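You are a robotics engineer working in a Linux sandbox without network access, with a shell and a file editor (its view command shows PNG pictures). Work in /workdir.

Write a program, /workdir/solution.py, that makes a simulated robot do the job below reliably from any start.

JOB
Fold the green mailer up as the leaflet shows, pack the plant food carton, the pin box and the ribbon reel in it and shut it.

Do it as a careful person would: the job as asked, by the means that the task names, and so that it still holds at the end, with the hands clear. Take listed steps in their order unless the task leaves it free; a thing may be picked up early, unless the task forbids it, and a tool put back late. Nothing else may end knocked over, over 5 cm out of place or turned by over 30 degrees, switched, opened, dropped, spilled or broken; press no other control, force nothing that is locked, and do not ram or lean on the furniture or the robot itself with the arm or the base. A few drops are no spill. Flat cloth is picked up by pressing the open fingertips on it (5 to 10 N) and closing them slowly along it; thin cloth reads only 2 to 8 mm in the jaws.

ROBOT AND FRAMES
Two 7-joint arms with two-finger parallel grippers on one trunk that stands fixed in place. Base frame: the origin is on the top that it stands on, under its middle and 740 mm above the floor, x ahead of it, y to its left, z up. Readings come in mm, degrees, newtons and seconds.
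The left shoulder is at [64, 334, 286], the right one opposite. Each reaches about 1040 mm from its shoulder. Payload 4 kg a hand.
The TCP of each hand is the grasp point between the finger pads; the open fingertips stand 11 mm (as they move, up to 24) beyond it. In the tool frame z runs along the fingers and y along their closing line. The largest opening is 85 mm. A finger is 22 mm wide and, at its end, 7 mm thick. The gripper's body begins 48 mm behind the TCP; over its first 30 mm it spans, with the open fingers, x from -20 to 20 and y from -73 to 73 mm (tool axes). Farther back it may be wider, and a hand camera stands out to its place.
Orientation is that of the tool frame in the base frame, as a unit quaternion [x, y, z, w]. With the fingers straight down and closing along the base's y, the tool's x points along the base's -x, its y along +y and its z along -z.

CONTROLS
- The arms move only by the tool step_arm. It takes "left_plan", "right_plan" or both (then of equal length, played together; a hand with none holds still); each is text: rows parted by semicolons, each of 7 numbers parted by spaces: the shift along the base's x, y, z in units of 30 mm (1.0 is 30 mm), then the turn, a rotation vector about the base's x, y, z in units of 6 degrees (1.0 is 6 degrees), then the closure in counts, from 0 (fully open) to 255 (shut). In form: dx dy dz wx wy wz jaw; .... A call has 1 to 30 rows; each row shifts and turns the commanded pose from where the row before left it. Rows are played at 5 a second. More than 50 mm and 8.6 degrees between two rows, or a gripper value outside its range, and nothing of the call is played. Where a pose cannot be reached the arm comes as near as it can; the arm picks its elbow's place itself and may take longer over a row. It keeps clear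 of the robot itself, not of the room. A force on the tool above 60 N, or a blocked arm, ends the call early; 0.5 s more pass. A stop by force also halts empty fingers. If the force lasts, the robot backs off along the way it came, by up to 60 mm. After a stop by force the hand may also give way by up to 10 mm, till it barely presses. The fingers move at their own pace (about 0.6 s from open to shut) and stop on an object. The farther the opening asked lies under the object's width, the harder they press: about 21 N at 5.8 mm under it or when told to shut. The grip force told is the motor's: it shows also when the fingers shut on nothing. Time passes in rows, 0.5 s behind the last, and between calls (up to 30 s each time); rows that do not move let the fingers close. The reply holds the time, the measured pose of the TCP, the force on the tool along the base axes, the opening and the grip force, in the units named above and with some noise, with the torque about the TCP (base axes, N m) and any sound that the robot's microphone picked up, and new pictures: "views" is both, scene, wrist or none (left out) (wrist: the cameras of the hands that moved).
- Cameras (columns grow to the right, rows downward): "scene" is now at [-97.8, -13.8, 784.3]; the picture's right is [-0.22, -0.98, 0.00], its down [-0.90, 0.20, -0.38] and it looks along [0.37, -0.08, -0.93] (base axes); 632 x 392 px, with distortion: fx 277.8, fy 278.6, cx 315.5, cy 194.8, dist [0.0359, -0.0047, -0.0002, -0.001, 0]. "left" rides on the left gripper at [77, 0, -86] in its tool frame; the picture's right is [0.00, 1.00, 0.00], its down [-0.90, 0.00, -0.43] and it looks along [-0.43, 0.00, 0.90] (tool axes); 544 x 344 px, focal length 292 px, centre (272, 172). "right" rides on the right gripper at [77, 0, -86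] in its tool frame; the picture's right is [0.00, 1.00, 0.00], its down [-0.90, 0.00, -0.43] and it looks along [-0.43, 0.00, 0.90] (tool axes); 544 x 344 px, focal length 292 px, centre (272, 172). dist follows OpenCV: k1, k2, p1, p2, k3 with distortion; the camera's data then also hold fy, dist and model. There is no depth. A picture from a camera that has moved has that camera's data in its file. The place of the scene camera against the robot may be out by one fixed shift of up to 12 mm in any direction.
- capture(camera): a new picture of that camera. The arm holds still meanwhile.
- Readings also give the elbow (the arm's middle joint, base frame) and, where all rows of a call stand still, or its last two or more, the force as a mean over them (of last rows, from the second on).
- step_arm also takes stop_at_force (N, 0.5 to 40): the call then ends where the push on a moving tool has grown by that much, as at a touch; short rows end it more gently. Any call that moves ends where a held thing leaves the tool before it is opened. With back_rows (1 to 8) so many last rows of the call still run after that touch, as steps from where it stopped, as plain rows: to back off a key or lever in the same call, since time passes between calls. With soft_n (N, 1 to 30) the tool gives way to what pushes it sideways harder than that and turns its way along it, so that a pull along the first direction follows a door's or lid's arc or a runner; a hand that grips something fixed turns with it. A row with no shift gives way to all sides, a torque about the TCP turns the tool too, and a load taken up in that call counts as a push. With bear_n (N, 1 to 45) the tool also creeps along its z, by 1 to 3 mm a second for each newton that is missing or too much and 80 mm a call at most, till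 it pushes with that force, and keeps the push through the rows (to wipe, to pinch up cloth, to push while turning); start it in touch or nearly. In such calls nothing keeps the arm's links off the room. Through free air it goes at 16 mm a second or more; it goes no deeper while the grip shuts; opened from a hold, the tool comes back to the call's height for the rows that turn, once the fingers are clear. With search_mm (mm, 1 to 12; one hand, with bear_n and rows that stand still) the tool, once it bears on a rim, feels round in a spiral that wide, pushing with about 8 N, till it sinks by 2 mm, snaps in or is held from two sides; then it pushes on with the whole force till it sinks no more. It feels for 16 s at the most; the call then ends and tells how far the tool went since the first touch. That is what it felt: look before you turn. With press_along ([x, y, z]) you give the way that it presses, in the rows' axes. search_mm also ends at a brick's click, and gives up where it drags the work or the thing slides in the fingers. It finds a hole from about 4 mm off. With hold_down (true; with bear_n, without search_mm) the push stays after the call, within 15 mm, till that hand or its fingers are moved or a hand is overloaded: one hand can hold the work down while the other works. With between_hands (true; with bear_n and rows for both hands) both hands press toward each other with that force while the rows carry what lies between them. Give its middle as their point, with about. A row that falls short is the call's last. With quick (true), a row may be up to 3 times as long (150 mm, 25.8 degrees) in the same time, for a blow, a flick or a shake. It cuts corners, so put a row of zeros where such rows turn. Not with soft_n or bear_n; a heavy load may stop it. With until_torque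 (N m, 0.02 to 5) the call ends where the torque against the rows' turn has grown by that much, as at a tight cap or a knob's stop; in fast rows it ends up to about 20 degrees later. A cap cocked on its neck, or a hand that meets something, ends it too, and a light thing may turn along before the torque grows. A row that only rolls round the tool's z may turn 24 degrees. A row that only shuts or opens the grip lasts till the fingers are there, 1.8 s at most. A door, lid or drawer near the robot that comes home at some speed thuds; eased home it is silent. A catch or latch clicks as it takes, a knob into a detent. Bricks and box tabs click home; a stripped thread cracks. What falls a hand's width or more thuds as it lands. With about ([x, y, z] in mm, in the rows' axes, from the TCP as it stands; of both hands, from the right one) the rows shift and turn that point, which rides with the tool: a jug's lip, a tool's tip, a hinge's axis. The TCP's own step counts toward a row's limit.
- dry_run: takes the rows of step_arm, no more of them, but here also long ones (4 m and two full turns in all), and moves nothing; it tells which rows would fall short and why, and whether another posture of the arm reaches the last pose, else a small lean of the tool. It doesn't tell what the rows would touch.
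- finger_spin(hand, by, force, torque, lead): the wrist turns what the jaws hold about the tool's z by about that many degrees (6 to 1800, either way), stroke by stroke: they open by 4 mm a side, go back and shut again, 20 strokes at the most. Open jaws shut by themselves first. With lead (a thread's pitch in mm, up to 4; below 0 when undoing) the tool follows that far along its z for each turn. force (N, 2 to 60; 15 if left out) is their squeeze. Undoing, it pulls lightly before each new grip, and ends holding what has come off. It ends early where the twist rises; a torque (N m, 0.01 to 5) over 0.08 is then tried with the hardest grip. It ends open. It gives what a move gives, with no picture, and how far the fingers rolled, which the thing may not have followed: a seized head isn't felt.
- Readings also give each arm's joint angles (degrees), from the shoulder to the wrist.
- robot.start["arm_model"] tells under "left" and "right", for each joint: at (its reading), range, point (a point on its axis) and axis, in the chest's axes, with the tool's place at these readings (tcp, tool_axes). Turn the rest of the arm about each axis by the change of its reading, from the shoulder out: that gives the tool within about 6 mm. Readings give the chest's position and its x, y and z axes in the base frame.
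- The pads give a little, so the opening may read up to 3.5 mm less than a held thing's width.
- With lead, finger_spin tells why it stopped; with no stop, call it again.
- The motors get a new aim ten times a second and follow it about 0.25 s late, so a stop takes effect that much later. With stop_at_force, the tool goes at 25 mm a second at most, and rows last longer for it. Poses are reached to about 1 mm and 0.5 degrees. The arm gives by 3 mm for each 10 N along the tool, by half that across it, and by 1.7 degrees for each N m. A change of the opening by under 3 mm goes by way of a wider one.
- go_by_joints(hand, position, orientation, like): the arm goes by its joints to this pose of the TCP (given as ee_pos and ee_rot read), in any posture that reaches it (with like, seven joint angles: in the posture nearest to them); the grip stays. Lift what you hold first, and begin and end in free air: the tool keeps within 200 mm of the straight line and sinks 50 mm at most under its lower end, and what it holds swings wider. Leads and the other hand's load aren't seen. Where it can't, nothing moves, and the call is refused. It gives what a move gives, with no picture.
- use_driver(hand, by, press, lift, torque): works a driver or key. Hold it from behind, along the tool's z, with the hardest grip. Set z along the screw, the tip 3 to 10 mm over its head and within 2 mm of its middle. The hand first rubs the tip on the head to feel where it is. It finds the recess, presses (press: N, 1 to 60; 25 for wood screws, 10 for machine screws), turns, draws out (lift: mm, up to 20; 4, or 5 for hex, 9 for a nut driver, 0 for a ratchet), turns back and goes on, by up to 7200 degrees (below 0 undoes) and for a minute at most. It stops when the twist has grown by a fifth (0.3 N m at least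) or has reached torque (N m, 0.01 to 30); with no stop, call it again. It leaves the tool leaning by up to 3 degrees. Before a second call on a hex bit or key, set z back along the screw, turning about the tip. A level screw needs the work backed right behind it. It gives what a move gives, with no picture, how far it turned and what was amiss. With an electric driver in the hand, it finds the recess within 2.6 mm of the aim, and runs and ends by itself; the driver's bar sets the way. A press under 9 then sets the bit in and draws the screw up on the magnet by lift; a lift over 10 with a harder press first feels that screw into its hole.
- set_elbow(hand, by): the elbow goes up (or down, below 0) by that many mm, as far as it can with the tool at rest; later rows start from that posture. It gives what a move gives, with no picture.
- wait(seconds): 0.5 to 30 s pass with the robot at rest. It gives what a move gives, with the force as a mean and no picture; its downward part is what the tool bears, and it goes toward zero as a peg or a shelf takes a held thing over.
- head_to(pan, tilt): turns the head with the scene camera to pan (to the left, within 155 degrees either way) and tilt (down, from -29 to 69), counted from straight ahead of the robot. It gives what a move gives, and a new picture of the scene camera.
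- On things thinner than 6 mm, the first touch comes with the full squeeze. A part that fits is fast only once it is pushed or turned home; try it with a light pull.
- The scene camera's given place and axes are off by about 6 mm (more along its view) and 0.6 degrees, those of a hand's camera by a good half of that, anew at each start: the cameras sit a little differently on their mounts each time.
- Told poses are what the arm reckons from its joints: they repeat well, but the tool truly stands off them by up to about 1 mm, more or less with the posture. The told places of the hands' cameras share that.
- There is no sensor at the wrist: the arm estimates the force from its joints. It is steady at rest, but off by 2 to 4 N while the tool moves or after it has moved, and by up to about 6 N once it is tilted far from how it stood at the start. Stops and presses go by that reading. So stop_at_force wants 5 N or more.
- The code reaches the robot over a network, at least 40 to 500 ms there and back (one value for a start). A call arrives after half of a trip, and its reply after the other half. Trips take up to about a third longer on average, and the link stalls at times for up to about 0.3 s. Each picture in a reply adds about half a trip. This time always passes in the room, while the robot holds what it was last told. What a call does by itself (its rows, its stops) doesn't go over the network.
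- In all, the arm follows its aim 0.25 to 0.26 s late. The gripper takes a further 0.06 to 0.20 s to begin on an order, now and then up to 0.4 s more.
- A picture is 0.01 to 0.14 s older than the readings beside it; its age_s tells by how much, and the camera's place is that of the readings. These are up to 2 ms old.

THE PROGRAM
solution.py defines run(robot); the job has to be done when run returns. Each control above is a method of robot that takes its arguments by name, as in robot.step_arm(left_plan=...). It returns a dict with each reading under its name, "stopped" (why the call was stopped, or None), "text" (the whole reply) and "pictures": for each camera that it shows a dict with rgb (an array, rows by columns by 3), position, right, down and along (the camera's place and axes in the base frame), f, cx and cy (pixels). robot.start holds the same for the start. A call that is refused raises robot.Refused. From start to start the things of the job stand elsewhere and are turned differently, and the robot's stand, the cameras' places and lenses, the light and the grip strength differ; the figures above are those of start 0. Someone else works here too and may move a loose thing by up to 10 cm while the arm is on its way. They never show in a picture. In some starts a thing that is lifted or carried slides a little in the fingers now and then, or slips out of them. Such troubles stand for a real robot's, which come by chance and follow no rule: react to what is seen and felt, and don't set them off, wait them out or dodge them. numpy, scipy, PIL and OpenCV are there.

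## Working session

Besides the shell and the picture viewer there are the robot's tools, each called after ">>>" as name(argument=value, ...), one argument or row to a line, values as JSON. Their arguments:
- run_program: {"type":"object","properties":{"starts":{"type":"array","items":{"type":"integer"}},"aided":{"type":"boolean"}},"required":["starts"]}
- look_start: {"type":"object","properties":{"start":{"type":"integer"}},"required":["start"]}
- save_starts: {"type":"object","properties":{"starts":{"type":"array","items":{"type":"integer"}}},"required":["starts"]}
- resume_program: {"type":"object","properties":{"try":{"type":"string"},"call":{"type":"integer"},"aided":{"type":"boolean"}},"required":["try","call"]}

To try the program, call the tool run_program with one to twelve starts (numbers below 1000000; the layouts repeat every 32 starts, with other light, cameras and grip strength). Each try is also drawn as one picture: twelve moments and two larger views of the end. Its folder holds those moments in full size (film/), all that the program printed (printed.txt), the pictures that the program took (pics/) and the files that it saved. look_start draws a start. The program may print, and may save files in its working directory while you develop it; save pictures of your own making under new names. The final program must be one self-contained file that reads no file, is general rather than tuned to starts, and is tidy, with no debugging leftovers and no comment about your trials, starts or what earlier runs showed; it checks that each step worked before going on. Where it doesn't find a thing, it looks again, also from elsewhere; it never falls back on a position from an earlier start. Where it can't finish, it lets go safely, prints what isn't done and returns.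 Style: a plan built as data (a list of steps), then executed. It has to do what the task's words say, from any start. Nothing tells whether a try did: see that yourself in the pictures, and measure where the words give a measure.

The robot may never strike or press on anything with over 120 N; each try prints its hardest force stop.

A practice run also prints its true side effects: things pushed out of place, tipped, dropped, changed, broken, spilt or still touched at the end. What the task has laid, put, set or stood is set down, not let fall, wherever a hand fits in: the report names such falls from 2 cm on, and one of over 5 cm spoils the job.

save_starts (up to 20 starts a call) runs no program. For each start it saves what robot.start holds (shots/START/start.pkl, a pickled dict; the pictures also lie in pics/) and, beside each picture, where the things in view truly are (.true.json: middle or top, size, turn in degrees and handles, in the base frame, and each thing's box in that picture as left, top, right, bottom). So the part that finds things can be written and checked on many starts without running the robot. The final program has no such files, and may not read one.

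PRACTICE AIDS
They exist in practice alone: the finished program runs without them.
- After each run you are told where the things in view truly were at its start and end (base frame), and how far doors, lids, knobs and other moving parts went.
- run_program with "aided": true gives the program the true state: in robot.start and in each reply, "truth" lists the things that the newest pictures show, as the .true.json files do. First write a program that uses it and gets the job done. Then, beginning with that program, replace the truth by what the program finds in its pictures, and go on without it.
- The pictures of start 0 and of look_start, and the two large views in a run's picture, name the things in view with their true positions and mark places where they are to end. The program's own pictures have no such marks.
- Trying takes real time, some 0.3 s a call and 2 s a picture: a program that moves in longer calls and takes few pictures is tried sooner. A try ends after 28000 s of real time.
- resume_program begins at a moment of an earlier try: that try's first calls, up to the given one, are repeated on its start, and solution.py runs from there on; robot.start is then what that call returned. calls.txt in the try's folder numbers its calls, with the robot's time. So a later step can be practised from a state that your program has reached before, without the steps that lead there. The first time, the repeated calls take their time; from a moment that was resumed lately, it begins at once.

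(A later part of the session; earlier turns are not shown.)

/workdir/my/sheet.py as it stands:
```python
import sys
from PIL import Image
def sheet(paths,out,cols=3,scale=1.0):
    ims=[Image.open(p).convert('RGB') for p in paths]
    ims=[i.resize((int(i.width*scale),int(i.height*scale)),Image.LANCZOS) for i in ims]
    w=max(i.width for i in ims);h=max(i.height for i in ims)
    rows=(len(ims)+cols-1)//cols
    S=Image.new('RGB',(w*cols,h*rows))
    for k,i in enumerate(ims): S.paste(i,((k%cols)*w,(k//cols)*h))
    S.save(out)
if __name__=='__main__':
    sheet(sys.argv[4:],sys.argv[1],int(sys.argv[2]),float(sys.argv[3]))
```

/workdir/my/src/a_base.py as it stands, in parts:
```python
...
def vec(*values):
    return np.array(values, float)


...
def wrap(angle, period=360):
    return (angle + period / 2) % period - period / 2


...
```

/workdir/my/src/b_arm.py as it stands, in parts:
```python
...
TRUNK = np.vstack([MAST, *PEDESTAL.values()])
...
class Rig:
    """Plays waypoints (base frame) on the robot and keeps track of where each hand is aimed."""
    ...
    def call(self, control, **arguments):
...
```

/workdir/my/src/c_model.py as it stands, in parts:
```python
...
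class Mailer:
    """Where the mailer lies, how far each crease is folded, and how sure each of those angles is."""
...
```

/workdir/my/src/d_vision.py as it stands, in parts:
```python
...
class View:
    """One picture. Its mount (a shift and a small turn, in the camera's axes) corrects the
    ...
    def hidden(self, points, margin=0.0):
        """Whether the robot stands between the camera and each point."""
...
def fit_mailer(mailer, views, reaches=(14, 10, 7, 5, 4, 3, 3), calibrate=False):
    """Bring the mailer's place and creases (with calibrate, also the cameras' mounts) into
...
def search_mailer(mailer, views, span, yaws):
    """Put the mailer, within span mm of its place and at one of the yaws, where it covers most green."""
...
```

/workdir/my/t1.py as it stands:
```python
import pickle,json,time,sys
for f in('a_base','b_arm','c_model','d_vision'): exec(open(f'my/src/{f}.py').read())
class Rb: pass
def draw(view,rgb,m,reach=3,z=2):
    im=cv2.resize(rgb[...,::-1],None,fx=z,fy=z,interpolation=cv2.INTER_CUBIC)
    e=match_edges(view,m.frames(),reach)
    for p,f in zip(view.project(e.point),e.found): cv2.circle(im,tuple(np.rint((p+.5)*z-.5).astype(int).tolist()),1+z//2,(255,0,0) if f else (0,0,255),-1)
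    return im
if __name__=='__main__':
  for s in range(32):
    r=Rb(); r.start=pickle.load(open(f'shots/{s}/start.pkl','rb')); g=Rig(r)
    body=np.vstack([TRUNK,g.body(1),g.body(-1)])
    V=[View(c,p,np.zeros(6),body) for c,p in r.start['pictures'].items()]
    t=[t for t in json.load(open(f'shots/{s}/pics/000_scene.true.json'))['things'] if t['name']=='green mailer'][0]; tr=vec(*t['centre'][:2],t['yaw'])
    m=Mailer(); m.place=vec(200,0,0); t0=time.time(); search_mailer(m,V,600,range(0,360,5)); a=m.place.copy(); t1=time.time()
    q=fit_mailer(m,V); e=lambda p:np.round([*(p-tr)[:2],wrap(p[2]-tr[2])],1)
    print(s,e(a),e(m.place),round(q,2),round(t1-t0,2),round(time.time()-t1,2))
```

>>> run_program(
  starts=[21,26,29,11,23,30,1,8],
  aided=true,
)

```text
start 21: the program crashed; ended at 4 s after 1 calls; force stops 0; side effects: none; picture: runs/041_start21/film.png
truly, at the start (base frame, mm): green mailer middle [210.0, -434.0, 2.0], turned -59.0 degrees; plant food carton middle [138.0, -96.0, 8.0], turned 14.0 degrees; pin box middle [460.0, -675.0, 8.0], turned -77.0 degrees; ribbon reel middle [518.0, -433.0, 8.0], turned 64.0 degrees; leaflet middle [572.0, -96.0, 133.0], turned -47.0 degrees; green mailer right inner wall middle [315.0, -607.0, 2.0], turned to 0.0 degrees (shut 90.0, open 0.0); green mailer right back ear middle [346.0, -485.0, 2.0], turned to 0.0 degrees (shut 90.0, open 0.0); green mailer right wall top middle [296.0, -575.0, 2.0], turned to 0.0 degrees (shut 90.0, open 0.0); green mailer right outer wall middle [276.0, -543.0, 2.0], turned to -0.0 degrees (shut 90.0, open 0.0); green mailer right lid wing middle [420.0, -432.0, 2.0], turned to 0.0 degrees (shut 90.0, open 0.0); green mailer back wall middle [288.0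, -386.0, 2.0], turned to -0.0 degrees (shut 90.0, open 0.0); green mailer lid middle [364.0, -340.0, 2.0], turned to -0.0 degrees (shut 90.0, open 0.0); green mailer tuck flap middle [437.0, -295.0, 2.0], turned to -0.0 degrees (shut 90.0, open 0.0); green mailer left lid wing middle [308.0, -248.0, 2.0], turned to 0.0 degrees (shut 90.0, open 0.0)
truly, at the end (base frame, mm): green mailer middle [210.0, -434.0, 2.0], turned -59.0 degrees; plant food carton middle [138.0, -96.0, 8.0], turned 14.0 degrees; green mailer inside top [213.0, -431.0, 3.0], turned -59.0 degrees; pin box middle [460.0, -675.0, 8.0], turned -77.0 degrees; ribbon reel middle [518.0, -433.0, 8.0], turned 64.0 degrees; leaflet middle [572.0, -96.0, 133.0], turned -47.0 degrees; green mailer right back ear middle [346.0, -485.0, 2.0], turned to 0.0 degrees (shut 90.0, open 0.0); green mailer right lid wing middle [420.0, -432.0, 2.0], turned to 0.0 degrees (shut 90.0, open 0.0); green mailer right wall top middle [296.0, -575.0, 2.0], turned to 0.0 degrees (shut 90.0, open 0.0); green mailer right inner wall middle [315.0, -607.0, 2.0], turned to 0.0 degrees (shut 90.0, open 0.0); green mailer right outer wall middle [276.0, -543.0, 2.0], turned to -0.0 degrees (shut 90.0, open 0.0); green mailer back wall middle [288.0, -386.0, 2.0], turned to -0.0 degrees (shut 90.0, open 0.0); green mailer lid middle [364.0, -340.0, 2.0], turned to -0.0 degrees (shut 90.0, open 0.0); green mailer right front ear middle [193.0, -578.0, 2.0], turned to -0.0 degrees (shut 90.0, open 0.0); green mailer tuck flap middle [437.0, -295.0, 2.0], turned to -0.0 degrees (shut 90.0, open 0.0)
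truly, parts that move: green mailer right inner wall turns from 90 (shut) to 0 (open) degrees: 0 at the start, 0 to 0 on the way, 0 at the end; green mailer right back ear turns from 90 (shut) to 0 (open) degrees: 0 at the start, 0 to 0 on the way, 0 at the end; green mailer right wall top turns from 90 (shut) to 0 (open) degrees: 0 at the start, 0 to 0 on the way, 0 at the end; green mailer right outer wall turns from 90 (shut) to 0 (open) degrees: -0 at the start, -0 to -0 on the way, -0 at the end; green mailer right lid wing turns from 90 (shut) to 0 (open) degrees: 0 at the start, 0 to 0 on the way, 0 at the end; green mailer back wall turns from 90 (shut) to 0 (open) degrees: -0 at the start, -0 to -0 on the way, -0 at the end; green mailer lid turns from 90 (shut) to 0 (open) degrees: -0 at the start, -0 to -0 on the way, -0 at the end; green mailer tuck flap turns from 90 (shut) to 0 (open) degrees: -0 at the start, -0 to -0 on the way, -0 at the end
Traceback (most recent call last):
  File "solution.py", line 326, in run
    g.move(P,1.5)
    ~~~~~~^^^^^^^
  File "solution.py", line 286, in move
    return self.after_stop(reply["stopped"], left_over, pace, touch)
           ~~~~~~~~~~~~~~~^^^^^^^^^^^^^^^^^^^^^^^^^^^^^^^^^^^^^^^^^^
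  File "solution.py", line 305, in after_stop
    raise Trouble(reason)
<run_path>.Trouble: stopped in row 15 (left hand): the arm was blocked (hand on something outside); the commanded pose is now the measured one

start 26: the program crashed; ended at 5 s after 1 calls; force stops 0; side effects: none; picture: runs/041_start26/film.png
truly, at the start (base frame, mm): green mailer middle [203.0, -443.0, 2.0], turned -65.0 degrees; plant food carton middle [15.0, -127.0, 8.0], turned -122.0 degrees; pin box middle [519.0, -592.0, 8.0], turned 4.0 degrees; ribbon reel middle [521.0, -448.0, 8.0], turned 144.0 degrees; leaflet middle [551.0, -139.0, 133.0], turned -43.0 degrees; green mailer right back ear middle [333.0, -508.0, 2.0], turned to 0.0 degrees (shut 90.0, open 0.0); green mailer right inner wall middle [290.0, -626.0, 2.0], turned to 0.0 degrees (shut 90.0, open 0.0); green mailer right wall top middle [274.0, -593.0, 2.0], turned to 0.0 degrees (shut 90.0, open 0.0); green mailer right lid wing middle [412.0, -463.0, 2.0], turned to 0.0 degrees (shut 90.0, open 0.0); green mailer right outer wall middle [257.0, -558.0, 2.0], turned to -0.0 degrees (shut 90.0, open 0.0); green mailer left lid wing middle [320.0, -268.0, 2.0], turned to 0.0 degrees (shut 90.0, open 0.0); green mailer tuck flap middle [443.0, -329.0, 2.0], turned to -0.0 degrees (shut 90.0, open 0.0); green mailer back wall middle [285.0, -404.0, 2.0], turned to -0.0 degrees (shut 90.0, open 0.0); green mailer lid middle [366.0, -365.0, 2.0], turned to -0.0 degrees (shut 90.0, open 0.0); green mailer left back ear middle [234.0, -300.0, 2.0], turned to 0.0 degrees (shut 90.0, open 0.0)
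truly, at the end (base frame, mm): green mailer middle [203.0, -443.0, 2.0], turned -65.0 degrees; plant food carton middle [15.0, -127.0, 8.0], turned -122.0 degrees; green mailer inside top [206.0, -441.0, 3.0], turned -65.0 degrees; pin box middle [519.0, -592.0, 8.0], turned 4.0 degrees; ribbon reel middle [521.0, -448.0, 8.0], turned 144.0 degrees; green mailer right lid wing middle [412.0, -463.0, 2.0], turned to 0.0 degrees (shut 90.0, open 0.0); green mailer right back ear middle [333.0, -508.0, 2.0], turned to 0.0 degrees (shut 90.0, open 0.0); leaflet middle [551.0, -139.0, 133.0], turned -43.0 degrees; green mailer right wall top middle [274.0, -593.0, 2.0], turned to 0.0 degrees (shut 90.0, open 0.0); green mailer right outer wall middle [257.0, -558.0, 2.0], turned to -0.0 degrees (shut 90.0, open 0.0); green mailer right inner wall middle [290.0, -626.0, 2.0], turned to 0.0 degrees (shut 90.0, open 0.0); green mailer lid middle [366.0, -365.0, 2.0], turned to -0.0 degrees (shut 90.0, open 0.0); green mailer back wall middle [285.0, -404.0, 2.0], turned to -0.0 degrees (shut 90.0, open 0.0); green mailer tuck flap middle [443.0, -329.0, 2.0], turned to -0.0 degrees (shut 90.0, open 0.0)
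truly, parts that move: green mailer right back ear turns from 90 (shut) to 0 (open) degrees: 0 at the start, 0 to 0 on the way, 0 at the end; green mailer right inner wall turns from 90 (shut) to 0 (open) degrees: 0 at the start, 0 to 0 on the way, 0 at the end; green mailer right wall top turns from 90 (shut) to 0 (open) degrees: 0 at the start, 0 to 0 on the way, 0 at the end; green mailer right lid wing turns from 90 (shut) to 0 (open) degrees: 0 at the start, 0 to 0 on the way, 0 at the end; green mailer right outer wall turns from 90 (shut) to 0 (open) degrees: -0 at the start, -0 to -0 on the way, -0 at the end; green mailer left lid wing turns from 90 (shut) to 0 (open) degrees: 0 at the start, 0 to 0 on the way, 0 at the end; green mailer tuck flap turns from 90 (shut) to 0 (open) degrees: -0 at the start, -0 to -0 on the way, -0 at the end; green mailer back wall turns from 90 (shut) to 0 (open) degrees: -0 at the start, -0 to -0 on the way, -0 at the end
Traceback (most recent call last):
  File "solution.py", line 326, in run
    g.move(P,1.5)
    ~~~~~~^^^^^^^
  File "solution.py", line 286, in move
    return self.after_stop(reply["stopped"], left_over, pace, touch)
           ~~~~~~~~~~~~~~~^^^^^^^^^^^^^^^^^^^^^^^^^^^^^^^^^^^^^^^^^^
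  File "solution.py", line 305, in after_stop
    raise Trouble(reason)
<run_path>.Trouble: stopped in row 20 (left hand): the arm was blocked (hand on something outside); the commanded pose is now the measured one

start 29: the program ran to its end; ended at 13 s after 5 calls; force stops 0; side effects: none; picture: runs/041_start29/film.png
truly, at the start (base frame, mm): green mailer middle [108.0, -161.0, 2.0], turned -99.0 degrees; plant food carton middle [60.0, 176.0, 8.0], turned -59.0 degrees; green mailer inside top [112.0, -162.0, 3.0], turned -99.0 degrees; pin box middle [43.0, -536.0, 8.0], turned 177.0 degrees; ribbon reel middle [322.0, -419.0, 8.0], turned -155.0 degrees; leaflet middle [507.0, -103.0, 133.0], turned -73.0 degrees; tape roll middle [560.0, -650.0, 24.0], turned -90.0 degrees; green mailer left lid wing middle [304.0, -84.0, 2.0], turned to 0.0 degrees (shut 90.0, open 0.0); green mailer left back ear middle [215.0, -62.0, 2.0], turned to 0.0 degrees (shut 90.0, open 0.0); green mailer tuck flap middle [371.0, -204.0, 2.0], turned to -0.0 degrees (shut 90.0, open 0.0); green mailer lid middle [286.0, -190.0, 2.0], turned to -0.0 degrees (shut 90.0, open 0.0); green mailer back wall middle [198.0, -176.0, 2.0], turned to -0.0 degrees (shut 90.0, open 0.0); green mailer left wall top middle [135.0, 3.0, 2.0], turned to 0.0 degrees (shut 90.0, open 0.0); green mailer left inner wall middle [141.0, 40.0, 2.0], turned to 0.0 degrees (shut 90.0, open 0.0); green mailer left outer wall middle [129.0, -35.0, 2.0], turned to -0.0 degrees (shut 90.0, open 0.0); green mailer right lid wing middle [269.0, -296.0, 2.0], turned to 0.0 degrees (shut 90.0, open 0.0)
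truly, at the end (base frame, mm): green mailer middle [108.0, -161.0, 2.0], turned -99.0 degrees; plant food carton middle [60.0, 176.0, 8.0], turned -59.0 degrees; green mailer inside top [112.0, -162.0, 3.0], turned -99.0 degrees; pin box middle [43.0, -536.0, 8.0], turned 177.0 degrees; ribbon reel middle [322.0, -419.0, 8.0], turned -155.0 degrees; envelope box middle [570.0, 250.0, 40.0], turned -96.0 degrees; green mailer right lid wing middle [269.0, -296.0, 2.0], turned to 0.0 degrees (shut 90.0, open 0.0); tape roll middle [560.0, -650.0, 24.0], turned -90.0 degrees
truly, parts that move: green mailer left lid wing turns from 90 (shut) to 0 (open) degrees: 0 at the start, 0 to 0 on the way, 0 at the end; green mailer left back ear turns from 90 (shut) to 0 (open) degrees: 0 at the start, 0 to 0 on the way, 0 at the end; green mailer tuck flap turns from 90 (shut) to 0 (open) degrees: -0 at the start, -0 to -0 on the way, -0 at the end; green mailer lid turns from 90 (shut) to 0 (open) degrees: -0 at the start, -0 to -0 on the way, -0 at the end; green mailer back wall turns from 90 (shut) to 0 (open) degrees: -0 at the start, -0 to -0 on the way, -0 at the end; green mailer left wall top turns from 90 (shut) to 0 (open) degrees: 0 at the start, 0 to 0 on the way, 0 at the end; green mailer left inner wall turns from 90 (shut) to 0 (open) degrees: 0 at the start, 0 to 0 on the way, 0 at the end; green mailer left outer wall turns from 90 (shut) to 0 (open) degrees: -0 at the start, -0 to -0 on the way, -0 at the end

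start 11: the program ran to its end; ended at 11 s after 5 calls; force stops 0; side effects: none; picture: runs/041_start11/film.png
truly, at the start (base frame, mm): green mailer middle [193.0, -280.0, 2.0], turned -84.0 degrees; plant food carton middle [301.0, 16.0, 8.0], turned 66.0 degrees; green mailer inside top [197.0, -280.0, 3.0], turned -84.0 degrees; pin box middle [110.0, -693.0, 8.0], turned 158.0 degrees; leaflet middle [596.0, -366.0, 133.0], turned -95.0 degrees; tape roll middle [610.0, -700.0, 24.0], turned -90.0 degrees; green mailer left lid wing middle [360.0, -153.0, 2.0], turned to 0.0 degrees (shut 90.0, open 0.0); green mailer right lid wing middle [384.0, -367.0, 2.0], turned to 0.0 degrees (shut 90.0, open 0.0); green mailer left back ear middle [269.0, -156.0, 2.0], turned to 0.0 degrees (shut 90.0, open 0.0); green mailer lid middle [373.0, -260.0, 2.0], turned to -0.0 degrees (shut 90.0, open 0.0); green mailer right back ear middle [295.0, -385.0, 2.0], turned to 0.0 degrees (shut 90.0, open 0.0); green mailer tuck flap middle [458.0, -251.0, 2.0], turned to -0.0 degrees (shut 90.0, open 0.0); green mailer left inner wall middle [171.0, -78.0, 2.0], turned to 0.0 degrees (shut 90.0, open 0.0); green mailer left wall top middle [175.0, -115.0, 2.0], turned to 0.0 degrees (shut 90.0, open 0.0); green mailer left outer wall middle [179.0, -153.0, 2.0], turned to -0.0 degrees (shut 90.0, open 0.0); green mailer back wall middle [284.0, -270.0, 2.0], turned to -0.0 degrees (shut 90.0, open 0.0)
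truly, at the end (base frame, mm): green mailer middle [193.0, -280.0, 2.0], turned -84.0 degrees; plant food carton middle [301.0, 16.0, 8.0], turned 66.0 degrees; green mailer inside top [197.0, -280.0, 3.0], turned -84.0 degrees; pin box middle [110.0, -693.0, 8.0], turned 158.0 degrees; ribbon reel middle [149.0, -580.0, 8.0], turned -171.0 degrees; leaflet middle [596.0, -366.0, 133.0], turned -95.0 degrees; green mailer right lid wing middle [384.0, -367.0, 2.0], turned to 0.0 degrees (shut 90.0, open 0.0); green mailer right back ear middle [295.0, -385.0, 2.0], turned to 0.0 degrees (shut 90.0, open 0.0); green mailer lid middle [373.0, -260.0, 2.0], turned to -0.0 degrees (shut 90.0, open 0.0); green mailer right inner wall middle [216.0, -482.0, 2.0], turned to 0.0 degrees (shut 90.0, open 0.0); green mailer right wall top middle [212.0, -445.0, 2.0], turned to 0.0 degrees (shut 90.0, open 0.0); green mailer tuck flap middle [458.0, -251.0, 2.0], turned to -0.0 degrees (shut 90.0, open 0.0); green mailer right outer wall middle [207.0, -408.0, 2.0], turned to -0.0 degrees (shut 90.0, open 0.0); green mailer back wall middle [284.0, -270.0, 2.0], turned to -0.0 degrees (shut 90.0, open 0.0)
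truly, parts that move: green mailer left lid wing turns from 90 (shut) to 0 (open) degrees: 0 at the start, 0 to 0 on the way, 0 at the end; green mailer right lid wing turns from 90 (shut) to 0 (open) degrees: 0 at the start, 0 to 0 on the way, 0 at the end; green mailer left back ear turns from 90 (shut) to 0 (open) degrees: 0 at the start, 0 to 0 on the way, 0 at the end; green mailer lid turns from 90 (shut) to 0 (open) degrees: -0 at the start, -0 to -0 on the way, -0 at the end; green mailer right back ear turns from 90 (shut) to 0 (open) degrees: 0 at the start, 0 to 0 on the way, 0 at the end; green mailer tuck flap turns from 90 (shut) to 0 (open) degrees: -0 at the start, -0 to -0 on the way, -0 at the end; green mailer left inner wall turns from 90 (shut) to 0 (open) degrees: 0 at the start, 0 to 0 on the way, 0 at the end; green mailer left wall top turns from 90 (shut) to 0 (open) degrees: 0 at the start, 0 to 0 on the way, 0 at the end

start 23: the program ran to its end; ended at 13 s after 5 calls; force stops 0; side effects: none; picture: runs/041_start23/film.png
truly, at the start (base frame, mm): green mailer middle [215.0, -272.0, 2.0], turned 81.0 degrees; plant food carton middle [35.0, -595.0, 8.0], turned -53.0 degrees; green mailer inside top [211.0, -272.0, 3.0], turned 81.0 degrees; pin box middle [242.0, 74.0, 8.0], turned -21.0 degrees; ribbon reel middle [38.0, 94.0, 8.0], turned 107.0 degrees; green mailer right inner wall middle [246.0, -72.0, 2.0], turned to 0.0 degrees (shut 90.0, open 0.0); green mailer right front ear middle [321.0, -172.0, 2.0], turned to -0.0 degrees (shut 90.0, open 0.0); green mailer right wall top middle [240.0, -108.0, 2.0], turned to 0.0 degrees (shut 90.0, open 0.0); green mailer right outer wall middle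 [235.0, -146.0, 2.0], turned to -0.0 degrees (shut 90.0, open 0.0); green mailer left front ear middle [285.0, -400.0, 2.0], turned to -0.0 degrees (shut 90.0, open 0.0); green mailer right back ear middle [144.0, -145.0, 2.0], turned to 0.0 degrees (shut 90.0, open 0.0); green mailer front wall middle [304.0, -286.0, 2.0], turned to 0.0 degrees (shut 90.0, open 0.0); green mailer left outer wall middle [195.0, -399.0, 2.0], turned to -0.0 degrees (shut 90.0, open 0.0); green mailer back wall middle [125.0, -258.0, 2.0], turned to -0.0 degrees (shut 90.0, open 0.0); green mailer right lid wing middle [53.0, -138.0, 2.0], turned to 0.0 degrees (shut 90.0, open 0.0)
truly, at the end (base frame, mm): green mailer middle [215.0, -272.0, 2.0], turned 81.0 degrees; plant food carton middle [35.0, -595.0, 8.0], turned -53.0 degrees; green mailer inside top [211.0, -272.0, 3.0], turned 81.0 degrees; pin box middle [242.0, 74.0, 8.0], turned -21.0 degrees; ribbon reel middle [38.0, 94.0, 8.0], turned 107.0 degrees; green mailer left front ear middle [285.0, -400.0, 2.0], turned to -0.0 degrees (shut 90.0, open 0.0); green mailer front wall middle [304.0, -286.0, 2.0], turned to 0.0 degrees (shut 90.0, open 0.0); green mailer left outer wall middle [195.0, -399.0, 2.0], turned to -0.0 degrees (shut 90.0, open 0.0); green mailer left wall top middle [189.0, -436.0, 2.0], turned to 0.0 degrees (shut 90.0, open 0.0); green mailer left inner wall middle [183.0, -473.0, 2.0], turned to 0.0 degrees (shut 90.0, open 0.0)
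truly, parts that move: green mailer right inner wall turns from 90 (shut) to 0 (open) degrees: 0 at the start, 0 to 0 on the way, 0 at the end; green mailer right front ear turns from 90 (shut) to 0 (open) degrees: -0 at the start, -0 to -0 on the way, -0 at the end; green mailer right wall top turns from 90 (shut) to 0 (open) degrees: 0 at the start, 0 to 0 on the way, 0 at the end; green mailer right outer wall turns from 90 (shut) to 0 (open) degrees: -0 at the start, -0 to -0 on the way, -0 at the end; green mailer left front ear turns from 90 (shut) to 0 (open) degrees: -0 at the start, -0 to -0 on the way, -0 at the end; green mailer right back ear turns from 90 (shut) to 0 (open) degrees: 0 at the start, 0 to 0 on the way, 0 at the end; green mailer front wall turns from 90 (shut) to 0 (open) degrees: 0 at the start, 0 to 0 on the way, 0 at the end; green mailer left outer wall turns from 90 (shut) to 0 (open) degrees: -0 at the start, -0 to -0 on the way, -0 at the end

start 30: the program ran to its end; ended at 11 s after 5 calls; force stops 0; side effects: none; picture: runs/041_start30/film.png
truly, at the start (base frame, mm): green mailer middle [247.0, -178.0, 2.0], turned 65.0 degrees; plant food carton middle [225.0, -613.0, 8.0], turned -62.0 degrees; green mailer inside top [243.0, -176.0, 3.0], turned 65.0 degrees; pin box middle [207.0, 148.0, 8.0], turned -52.0 degrees; ribbon reel middle [109.0, 88.0, 8.0], turned -85.0 degrees; green mailer right inner wall middle [334.0, 6.0, 2.0], turned to 0.0 degrees (shut 90.0, open 0.0); green mailer right wall top middle [318.0, -28.0, 2.0], turned to 0.0 degrees (shut 90.0, open 0.0); green mailer right outer wall middle [302.0, -62.0, 2.0], turned to -0.0 degrees (shut 90.0, open 0.0); green mailer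 right front ear middle [377.0, -112.0, 2.0], turned to -0.0 degrees (shut 90.0, open 0.0); green mailer right back ear middle [215.0, -35.0, 2.0], turned to 0.0 degrees (shut 90.0, open 0.0); green mailer front wall middle [329.0, -217.0, 2.0], turned to 0.0 degrees (shut 90.0, open 0.0); green mailer back wall middle [164.0, -139.0, 2.0], turned to -0.0 degrees (shut 90.0, open 0.0); green mailer right lid wing middle [130.0, -3.0, 2.0], turned to 0.0 degrees (shut 90.0, open 0.0); green mailer lid middle [84.0, -101.0, 2.0], turned to -0.0 degrees (shut 90.0, open 0.0); green mailer left front ear middle [279.0, -320.0, 2.0], turned to -0.0 degrees (shut 90.0, open 0.0); green mailer left outer wall middle [192.0, -293.0, 2.0], turned to -0.0 degrees (shut 90.0, open 0.0)
truly, at the end (base frame, mm): green mailer middle [247.0, -178.0, 2.0], turned 65.0 degrees; plant food carton middle [225.0, -613.0, 8.0], turned -62.0 degrees; green mailer inside top [243.0, -176.0, 3.0], turned 65.0 degrees; pin box middle [207.0, 148.0, 8.0], turned -52.0 degrees; ribbon reel middle [109.0, 88.0, 8.0], turned -85.0 degrees; green mailer left front ear middle [279.0, -320.0, 2.0], turned to -0.0 degrees (shut 90.0, open 0.0)
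truly, parts that move: green mailer right inner wall turns from 90 (shut) to 0 (open) degrees: 0 at the start, 0 to 0 on the way, 0 at the end; green mailer right wall top turns from 90 (shut) to 0 (open) degrees: 0 at the start, 0 to 0 on the way, 0 at the end; green mailer right outer wall turns from 90 (shut) to 0 (open) degrees: -0 at the start, -0 to -0 on the way, -0 at the end; green mailer right front ear turns from 90 (shut) to 0 (open) degrees: -0 at the start, -0 to -0 on the way, -0 at the end; green mailer right back ear turns from 90 (shut) to 0 (open) degrees: 0 at the start, 0 to 0 on the way, 0 at the end; green mailer front wall turns from 90 (shut) to 0 (open) degrees: 0 at the start, 0 to 0 on the way, 0 at the end; green mailer back wall turns from 90 (shut) to 0 (open) degrees: -0 at the start, -0 to -0 on the way, -0 at the end; green mailer right lid wing turns from 90 (shut) to 0 (open) degrees: 0 at the start, 0 to 0 on the way, 0 at the end

start 1: the program ran to its end; ended at 11 s after 5 calls; force stops 0; side effects: none; picture: runs/041_start1/film.png
truly, at the start (base frame, mm): green mailer middle [179.0, -11.0, 2.0], turned 101.0 degrees; plant food carton middle [177.0, -536.0, 8.0], turned 132.0 degrees; green mailer inside top [175.0, -12.0, 3.0], turned 101.0 degrees; pin box middle [329.0, 94.0, 8.0], turned -80.0 degrees; ribbon reel middle [253.0, 281.0, 8.0], turned 44.0 degrees; green mailer left front ear middle [289.0, -107.0, 2.0], turned to -0.0 degrees (shut 90.0, open 0.0); green mailer left inner wall middle [218.0, -210.0, 2.0], turned to 0.0 degrees (shut 90.0, open 0.0); green mailer right front ear middle [244.0, 119.0, 2.0], turned to -0.0 degrees (shut 90.0, open 0.0); green mailer left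 wall top middle [211.0, -174.0, 2.0], turned to 0.0 degrees (shut 90.0, open 0.0); green mailer front wall middle [268.0, 6.0, 2.0], turned to 0.0 degrees (shut 90.0, open 0.0); green mailer left outer wall middle [203.0, -137.0, 2.0], turned to -0.0 degrees (shut 90.0, open 0.0); green mailer right outer wall middle [154.0, 114.0, 2.0], turned to -0.0 degrees (shut 90.0, open 0.0); green mailer right wall top middle [147.0, 152.0, 2.0], turned to 0.0 degrees (shut 90.0, open 0.0); green mailer right inner wall middle [139.0, 188.0, 2.0], turned to 0.0 degrees (shut 90.0, open 0.0)
truly, at the end (base frame, mm): green mailer middle [179.0, -11.0, 2.0], turned 101.0 degrees; plant food carton middle [177.0, -536.0, 8.0], turned 132.0 degrees; green mailer inside top [175.0, -12.0, 3.0], turned 101.0 degrees; pin box middle [329.0, 94.0, 8.0], turned -80.0 degrees; ribbon reel middle [253.0, 281.0, 8.0], turned 44.0 degrees
truly, parts that move: green mailer left front ear turns from 90 (shut) to 0 (open) degrees: -0 at the start, -0 to -0 on the way, -0 at the end; green mailer left inner wall turns from 90 (shut) to 0 (open) degrees: 0 at the start, 0 to 0 on the way, 0 at the end; green mailer right front ear turns from 90 (shut) to 0 (open) degrees: -0 at the start, -0 to -0 on the way, -0 at the end; green mailer left wall top turns from 90 (shut) to 0 (open) degrees: 0 at the start, 0 to 0 on the way, 0 at the end; green mailer front wall turns from 90 (shut) to 0 (open) degrees: 0 at the start, 0 to 0 on the way, 0 at the end; green mailer left outer wall turns from 90 (shut) to 0 (open) degrees: -0 at the start, -0 to -0 on the way, -0 at the end; green mailer right outer wall turns from 90 (shut) to 0 (open) degrees: -0 at the start, -0 to -0 on the way, -0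 at the end; green mailer right wall top turns from 90 (shut) to 0 (open) degrees: 0 at the start, 0 to 0 on the way, 0 at the end

start 8: the program ran to its end; ended at 11 s after 5 calls; force stops 0; side effects: none; picture: runs/041_start8/film.png
truly, at the start (base frame, mm): green mailer middle [122.0, -160.0, 2.0], turned -99.0 degrees; plant food carton middle [177.0, 154.0, 8.0], turned -5.0 degrees; green mailer inside top [126.0, -161.0, 3.0], turned -99.0 degrees; pin box middle [198.0, -422.0, 8.0], turned -63.0 degrees; ribbon reel middle [86.0, -553.0, 8.0], turned 118.0 degrees; tape roll middle [610.0, -600.0, 24.0], turned -90.0 degrees; leaflet middle [527.0, -270.0, 133.0], turned -109.0 degrees; green mailer left lid wing middle [317.0, -82.0, 2.0], turned to 0.0 degrees (shut 90.0, open 0.0); green mailer tuck flap middle [385.0, -202.0, 2.0], turned to -0.0 degrees (shut 90.0, open 0.0); envelope box middle [620.0, 300.0, 40.0], turned -96.0 degrees; green mailer lid middle [301.0, -189.0, 2.0], turned to -0.0 degrees (shut 90.0, open 0.0); green mailer left back ear middle [229.0, -61.0, 2.0], turned to 0.0 degrees (shut 90.0, open 0.0)
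truly, at the end (base frame, mm): green mailer middle [122.0, -160.0, 2.0], turned -99.0 degrees; plant food carton middle [177.0, 154.0, 8.0], turned -5.0 degrees; green mailer inside top [126.0, -161.0, 3.0], turned -99.0 degrees; pin box middle [198.0, -422.0, 8.0], turned -63.0 degrees; ribbon reel middle [86.0, -553.0, 8.0], turned 118.0 degrees; leaflet middle [527.0, -270.0, 133.0], turned -109.0 degrees; envelope box middle [620.0, 300.0, 40.0], turned -96.0 degrees; green mailer right lid wing middle [284.0, -295.0, 2.0], turned to 0.0 degrees (shut 90.0, open 0.0); tape roll middle [610.0, -600.0, 24.0], turned -90.0 degrees
truly, parts that move: green mailer left lid wing turns from 90 (shut) to 0 (open) degrees: 0 at the start, 0 to 0 on the way, 0 at the end; green mailer tuck flap turns from 90 (shut) to 0 (open) degrees: -0 at the start, -0 to -0 on the way, -0 at the end; green mailer lid turns from 90 (shut) to 0 (open) degrees: -0 at the start, -0 to -0 on the way, -0 at the end; green mailer left back ear turns from 90 (shut) to 0 (open) degrees: 0 at the start, 0 to 0 on the way, 0 at the end; green mailer right lid wing turns from 90 (shut) to 0 (open) degrees: 0 at the start, 0 to 0 on the way, 0 at the end
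```

```bash
cd /workdir; ls runs/041_start21/film; python3 my/sheet.py my/a.png 2 1 shots/21/pics/000_scene.png shots/26/pics/000_scene.png $(ls runs/041_start21/film/* | tail -2) $(ls runs/041_start26/film/* | tail -2)
```

```text
00_0s.png
01_0s.png
02_0s.png
03_0s.png
04_0s.png
05_0s.png
06_4s.png
07_4s.png
08_4s.png
09_4s.png
10_4s.png
11_4s.png
```

View /workdir/my/a.png

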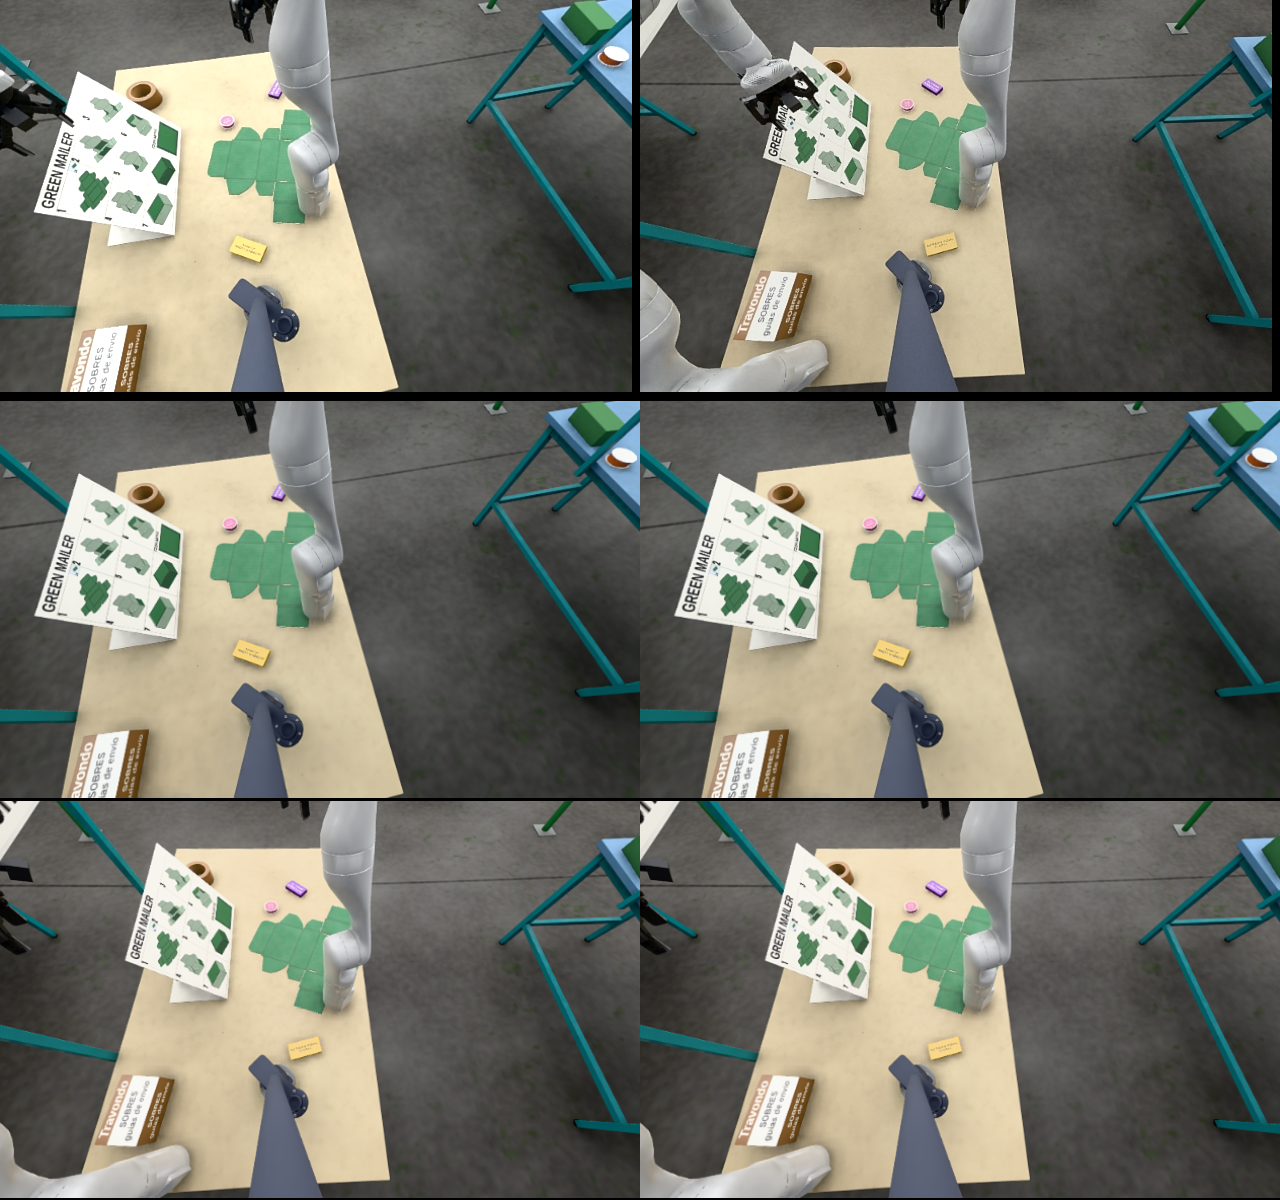

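```bash
cd /workdir && cat > my/t2.py <<'E'
exec(open('my/t1.py').read().split("if __name__")[0])
PAL=np.uint8([(0,0,0),(150,200,220),(0,160,0),(0,255,255),(200,0,130),(180,130,255),(70,70,70),(255,255,255)])
rows=[]
for s in (29,11,23,30,1,8):
    r=Rb(); r.start=pickle.load(open(f'runs/041_start{s}/survey.pkl','rb')); g=Rig(r)
    body=np.vstack([TRUNK,g.body(1),g.body(-1)])
    V=[View(c,p,np.zeros(6),body) for c,p in r.start['pictures'].items()]
    t=[t for t in json.load(open(f'shots/{s}/pics/000_scene.true.json'))['things'] if t['name']=='green mailer'][0]; tr=vec(*t['centre'][:2],t['yaw'])
    m=Mailer(); m.place=vec(200,0,0); search_mailer(m,V,600,range(0,360,5)); a=m.place.copy()
    q=fit_mailer(m,V,(30,22,14,10,7,5,4,3,3),True); e=lambda p:np.round([*(p-tr)[:2],wrap(p[2]-tr[2])],1)
    print(s,e(a),e(m.place),round(q,2),[v.mount.round(1).tolist() for v in V])
    if s in(29,23,30,1):
      row=[]
      for v in V:
        rgb=r.start['pictures'][v.camera]['rgb']; im=draw(v,rgb,m,z=1)
        U=np.stack(np.meshgrid(np.arange(v.size[0]),np.arange(v.size[1])),-1)[::2,::2]; ray=np.concatenate([(U-v.centre)/v.focal,np.ones(U.shape[:2]+(1,))],-1)@v.axes
        H=v.hidden(v.eye+ray*(-v.eye[2]/np.minimum(ray[...,2:],-.05)),3)
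        cv2.drawContours(im,[c*2 for c in cv2.findContours(H.astype('u1'),cv2.RETR_LIST,cv2.CHAIN_APPROX_NONE)[0]],-1,(0,128,255),1)
        row.append(cv2.copyMakeBorder(im,0,392-im.shape[0],0,0,0))
      row.append(np.vstack([cv2.resize(PAL[v.labels],(210,130),interpolation=cv2.INTER_AREA) for v in V]+[np.zeros((2,210,3),'u1')]))
      rows.append(np.hstack(row))
print(r.start['keys'])
cv2.imwrite('my/a.png',np.vstack(rows))
E
python3 my/t2.py
```

```text
29 [-4.  5. -1.] [ 1.4  1.7 -0.4] 0.94 [[3.3, -2.7, 6.6, 0.2, 0.4, -0.2], [0.4, 0.2, 1.4, 0.0, 0.0, 0.1], [-1.2, 0.6, -0.3, -0.1, -0.1, 0.1]]
11 [ 1. -8. -1.] [-4.1 -1.9  0.2] 0.95 [[-0.4, 1.9, 5.7, -0.3, -0.4, 0.8], [1.6, -0.7, -2.5, 0.1, 0.3, -0.1], [-1.5, 3.3, -2.8, -0.2, 0.1, -0.1]]
23 [ 3. -4. -1.] [ 1.3 -1.3 -0. ] 0.95 [[2.1, 9.4, -1.6, -0.7, 0.1, 0.3], [0.1, -0.3, -0.5, 0.0, 0.0, -0.0], [-0.7, -2.6, -0.0, -0.3, -0.1, 0.1]]
30 [1. 4. 0.] [-1.7  4.3 -0.5] 0.95 [[5.4, 0.7, 13.3, -0.2, 0.0, 0.0], [0.6, -0.2, 0.3, 0.1, -0.1, 0.2], [-1.9, 1.9, -2.3, -0.3, -0.0, -0.1]]
1 [-3. -1. -1.] [-0.7  1.1  0.3] 0.92 [[-2.0, 1.5, 3.4, 0.1, -0.1, -0.0], [2.7, 1.5, -1.4, 0.1, 0.0, 0.2], [-2.2, 0.1, -2.0, 0.0, -0.0, -0.1]]
8 [-6. -2. -1.] [ 0.1  2.6 -0.3] 0.93 [[-5.1, -2.9, 10.7, 0.9, -0.6, 0.3], [1.1, -0.2, 1.8, 0.1, 0.0, 0.2], [0.1, -0.4, 2.4, -0.2, 0.3, -0.1]]
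['stopped', 'text', 'taken', 'truth', 'pictures']
```

View /workdir/my/a.png

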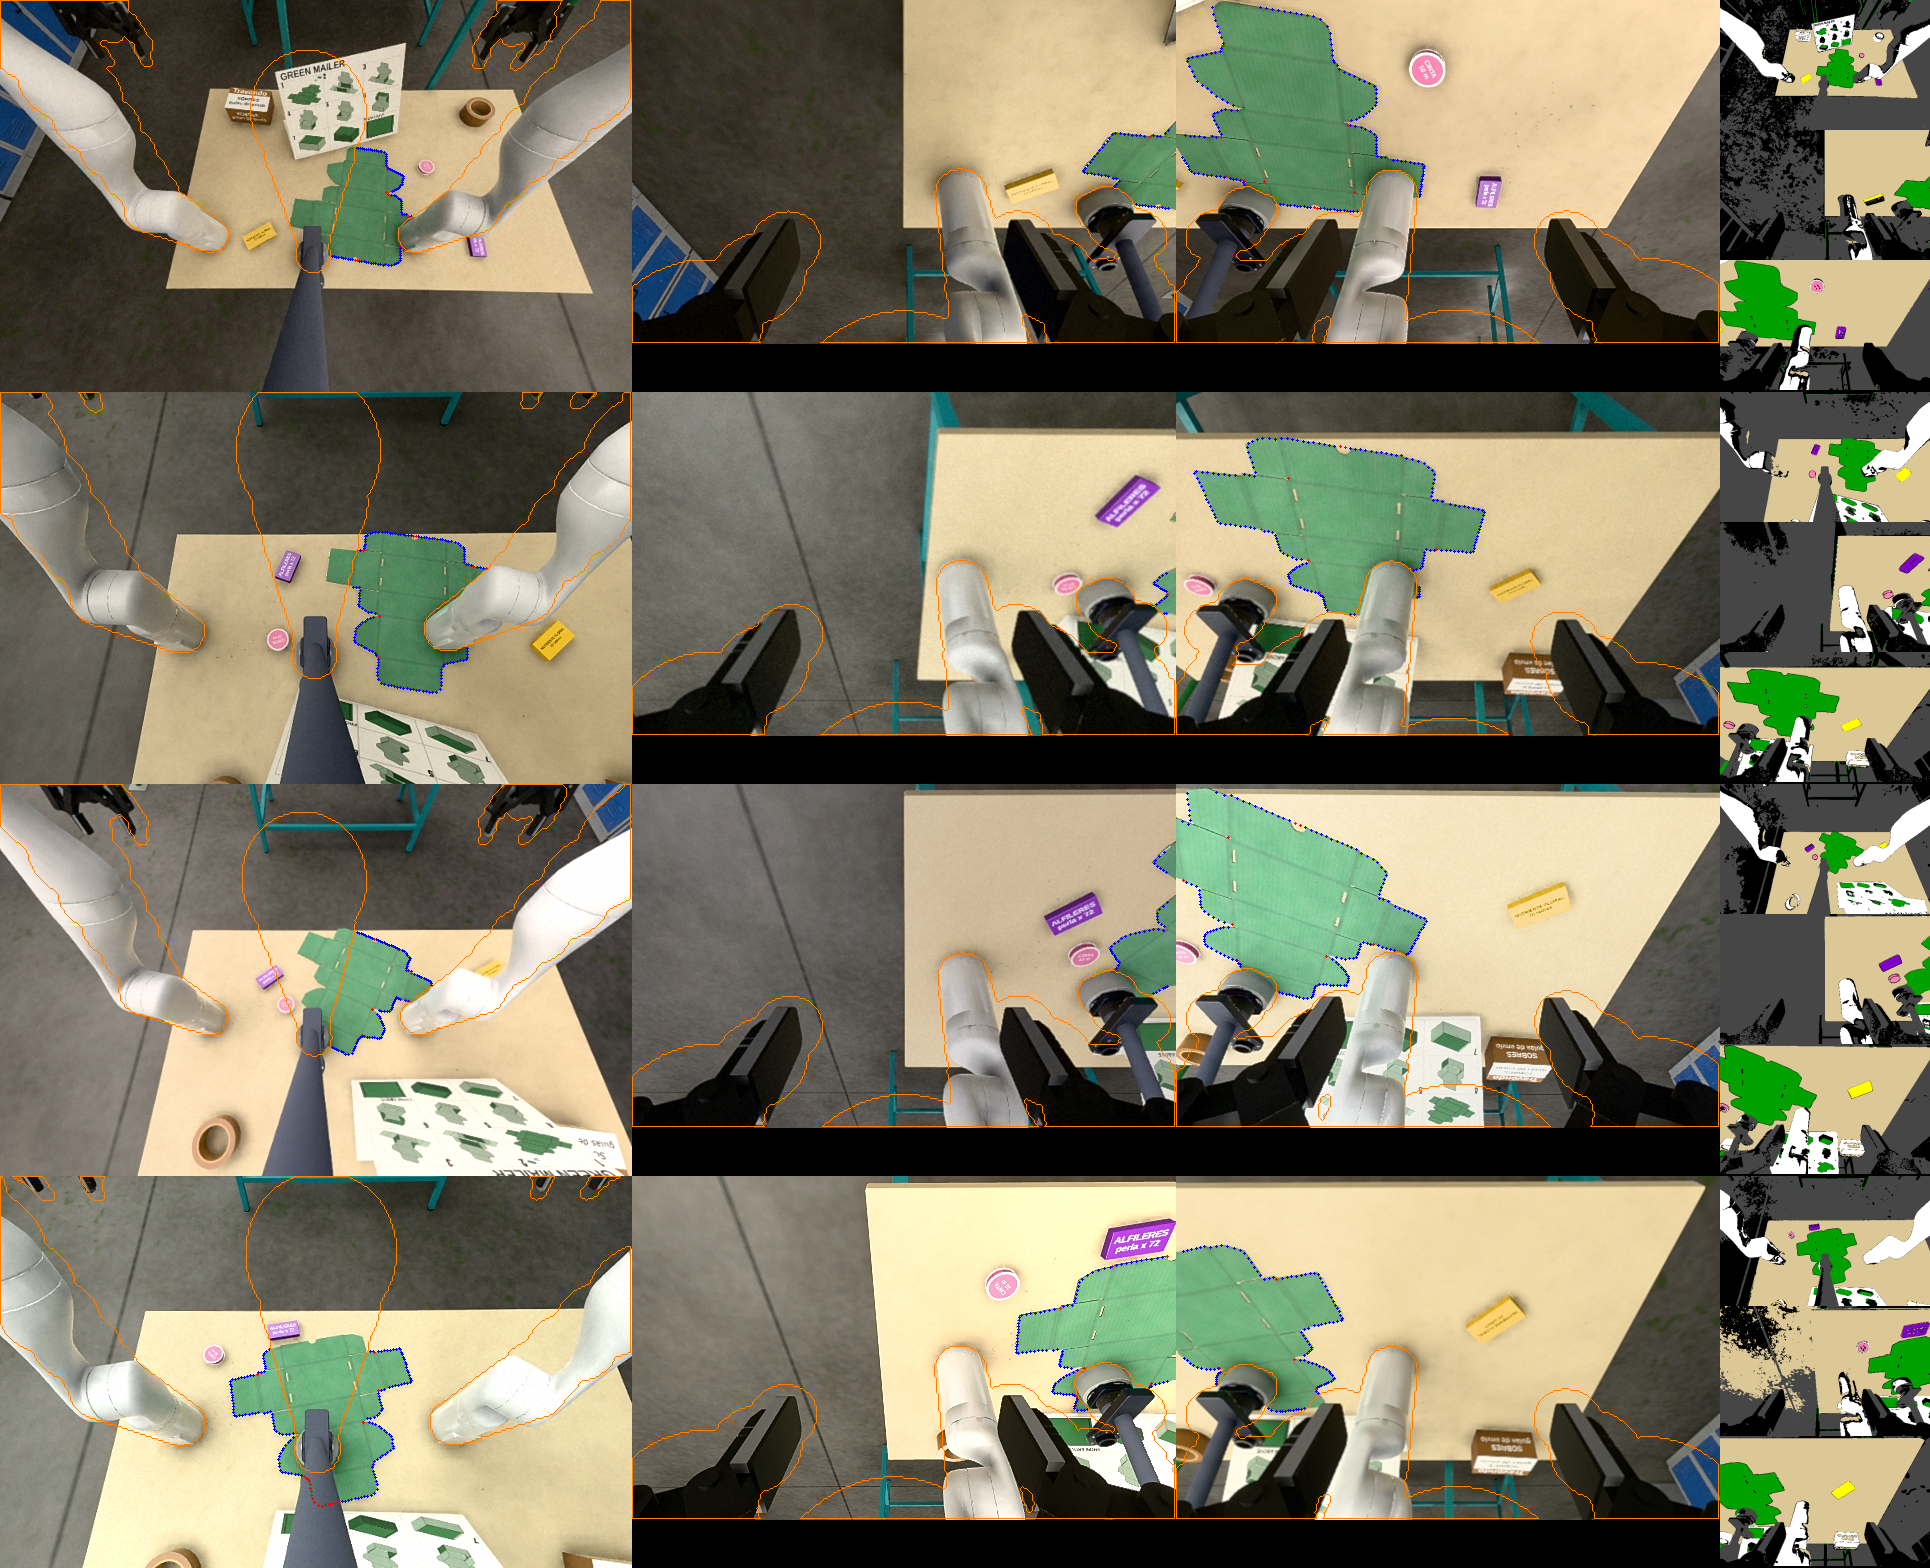

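```bash
cd /workdir && cat > my/d1.py <<'E'
import pickle
def run(robot):
    g=Rig(robot); out=[]
    for p,t in((0,69),(25,25)):
        r=g.call('head_to',pan=p,tilt=t); out.append(dict(g.reply))
    pickle.dump(out,open('survey.pkl','wb'))
E
cat my/src/a_base.py my/src/b_arm.py my/d1.py > solution.py
```

```text
(no output)
```

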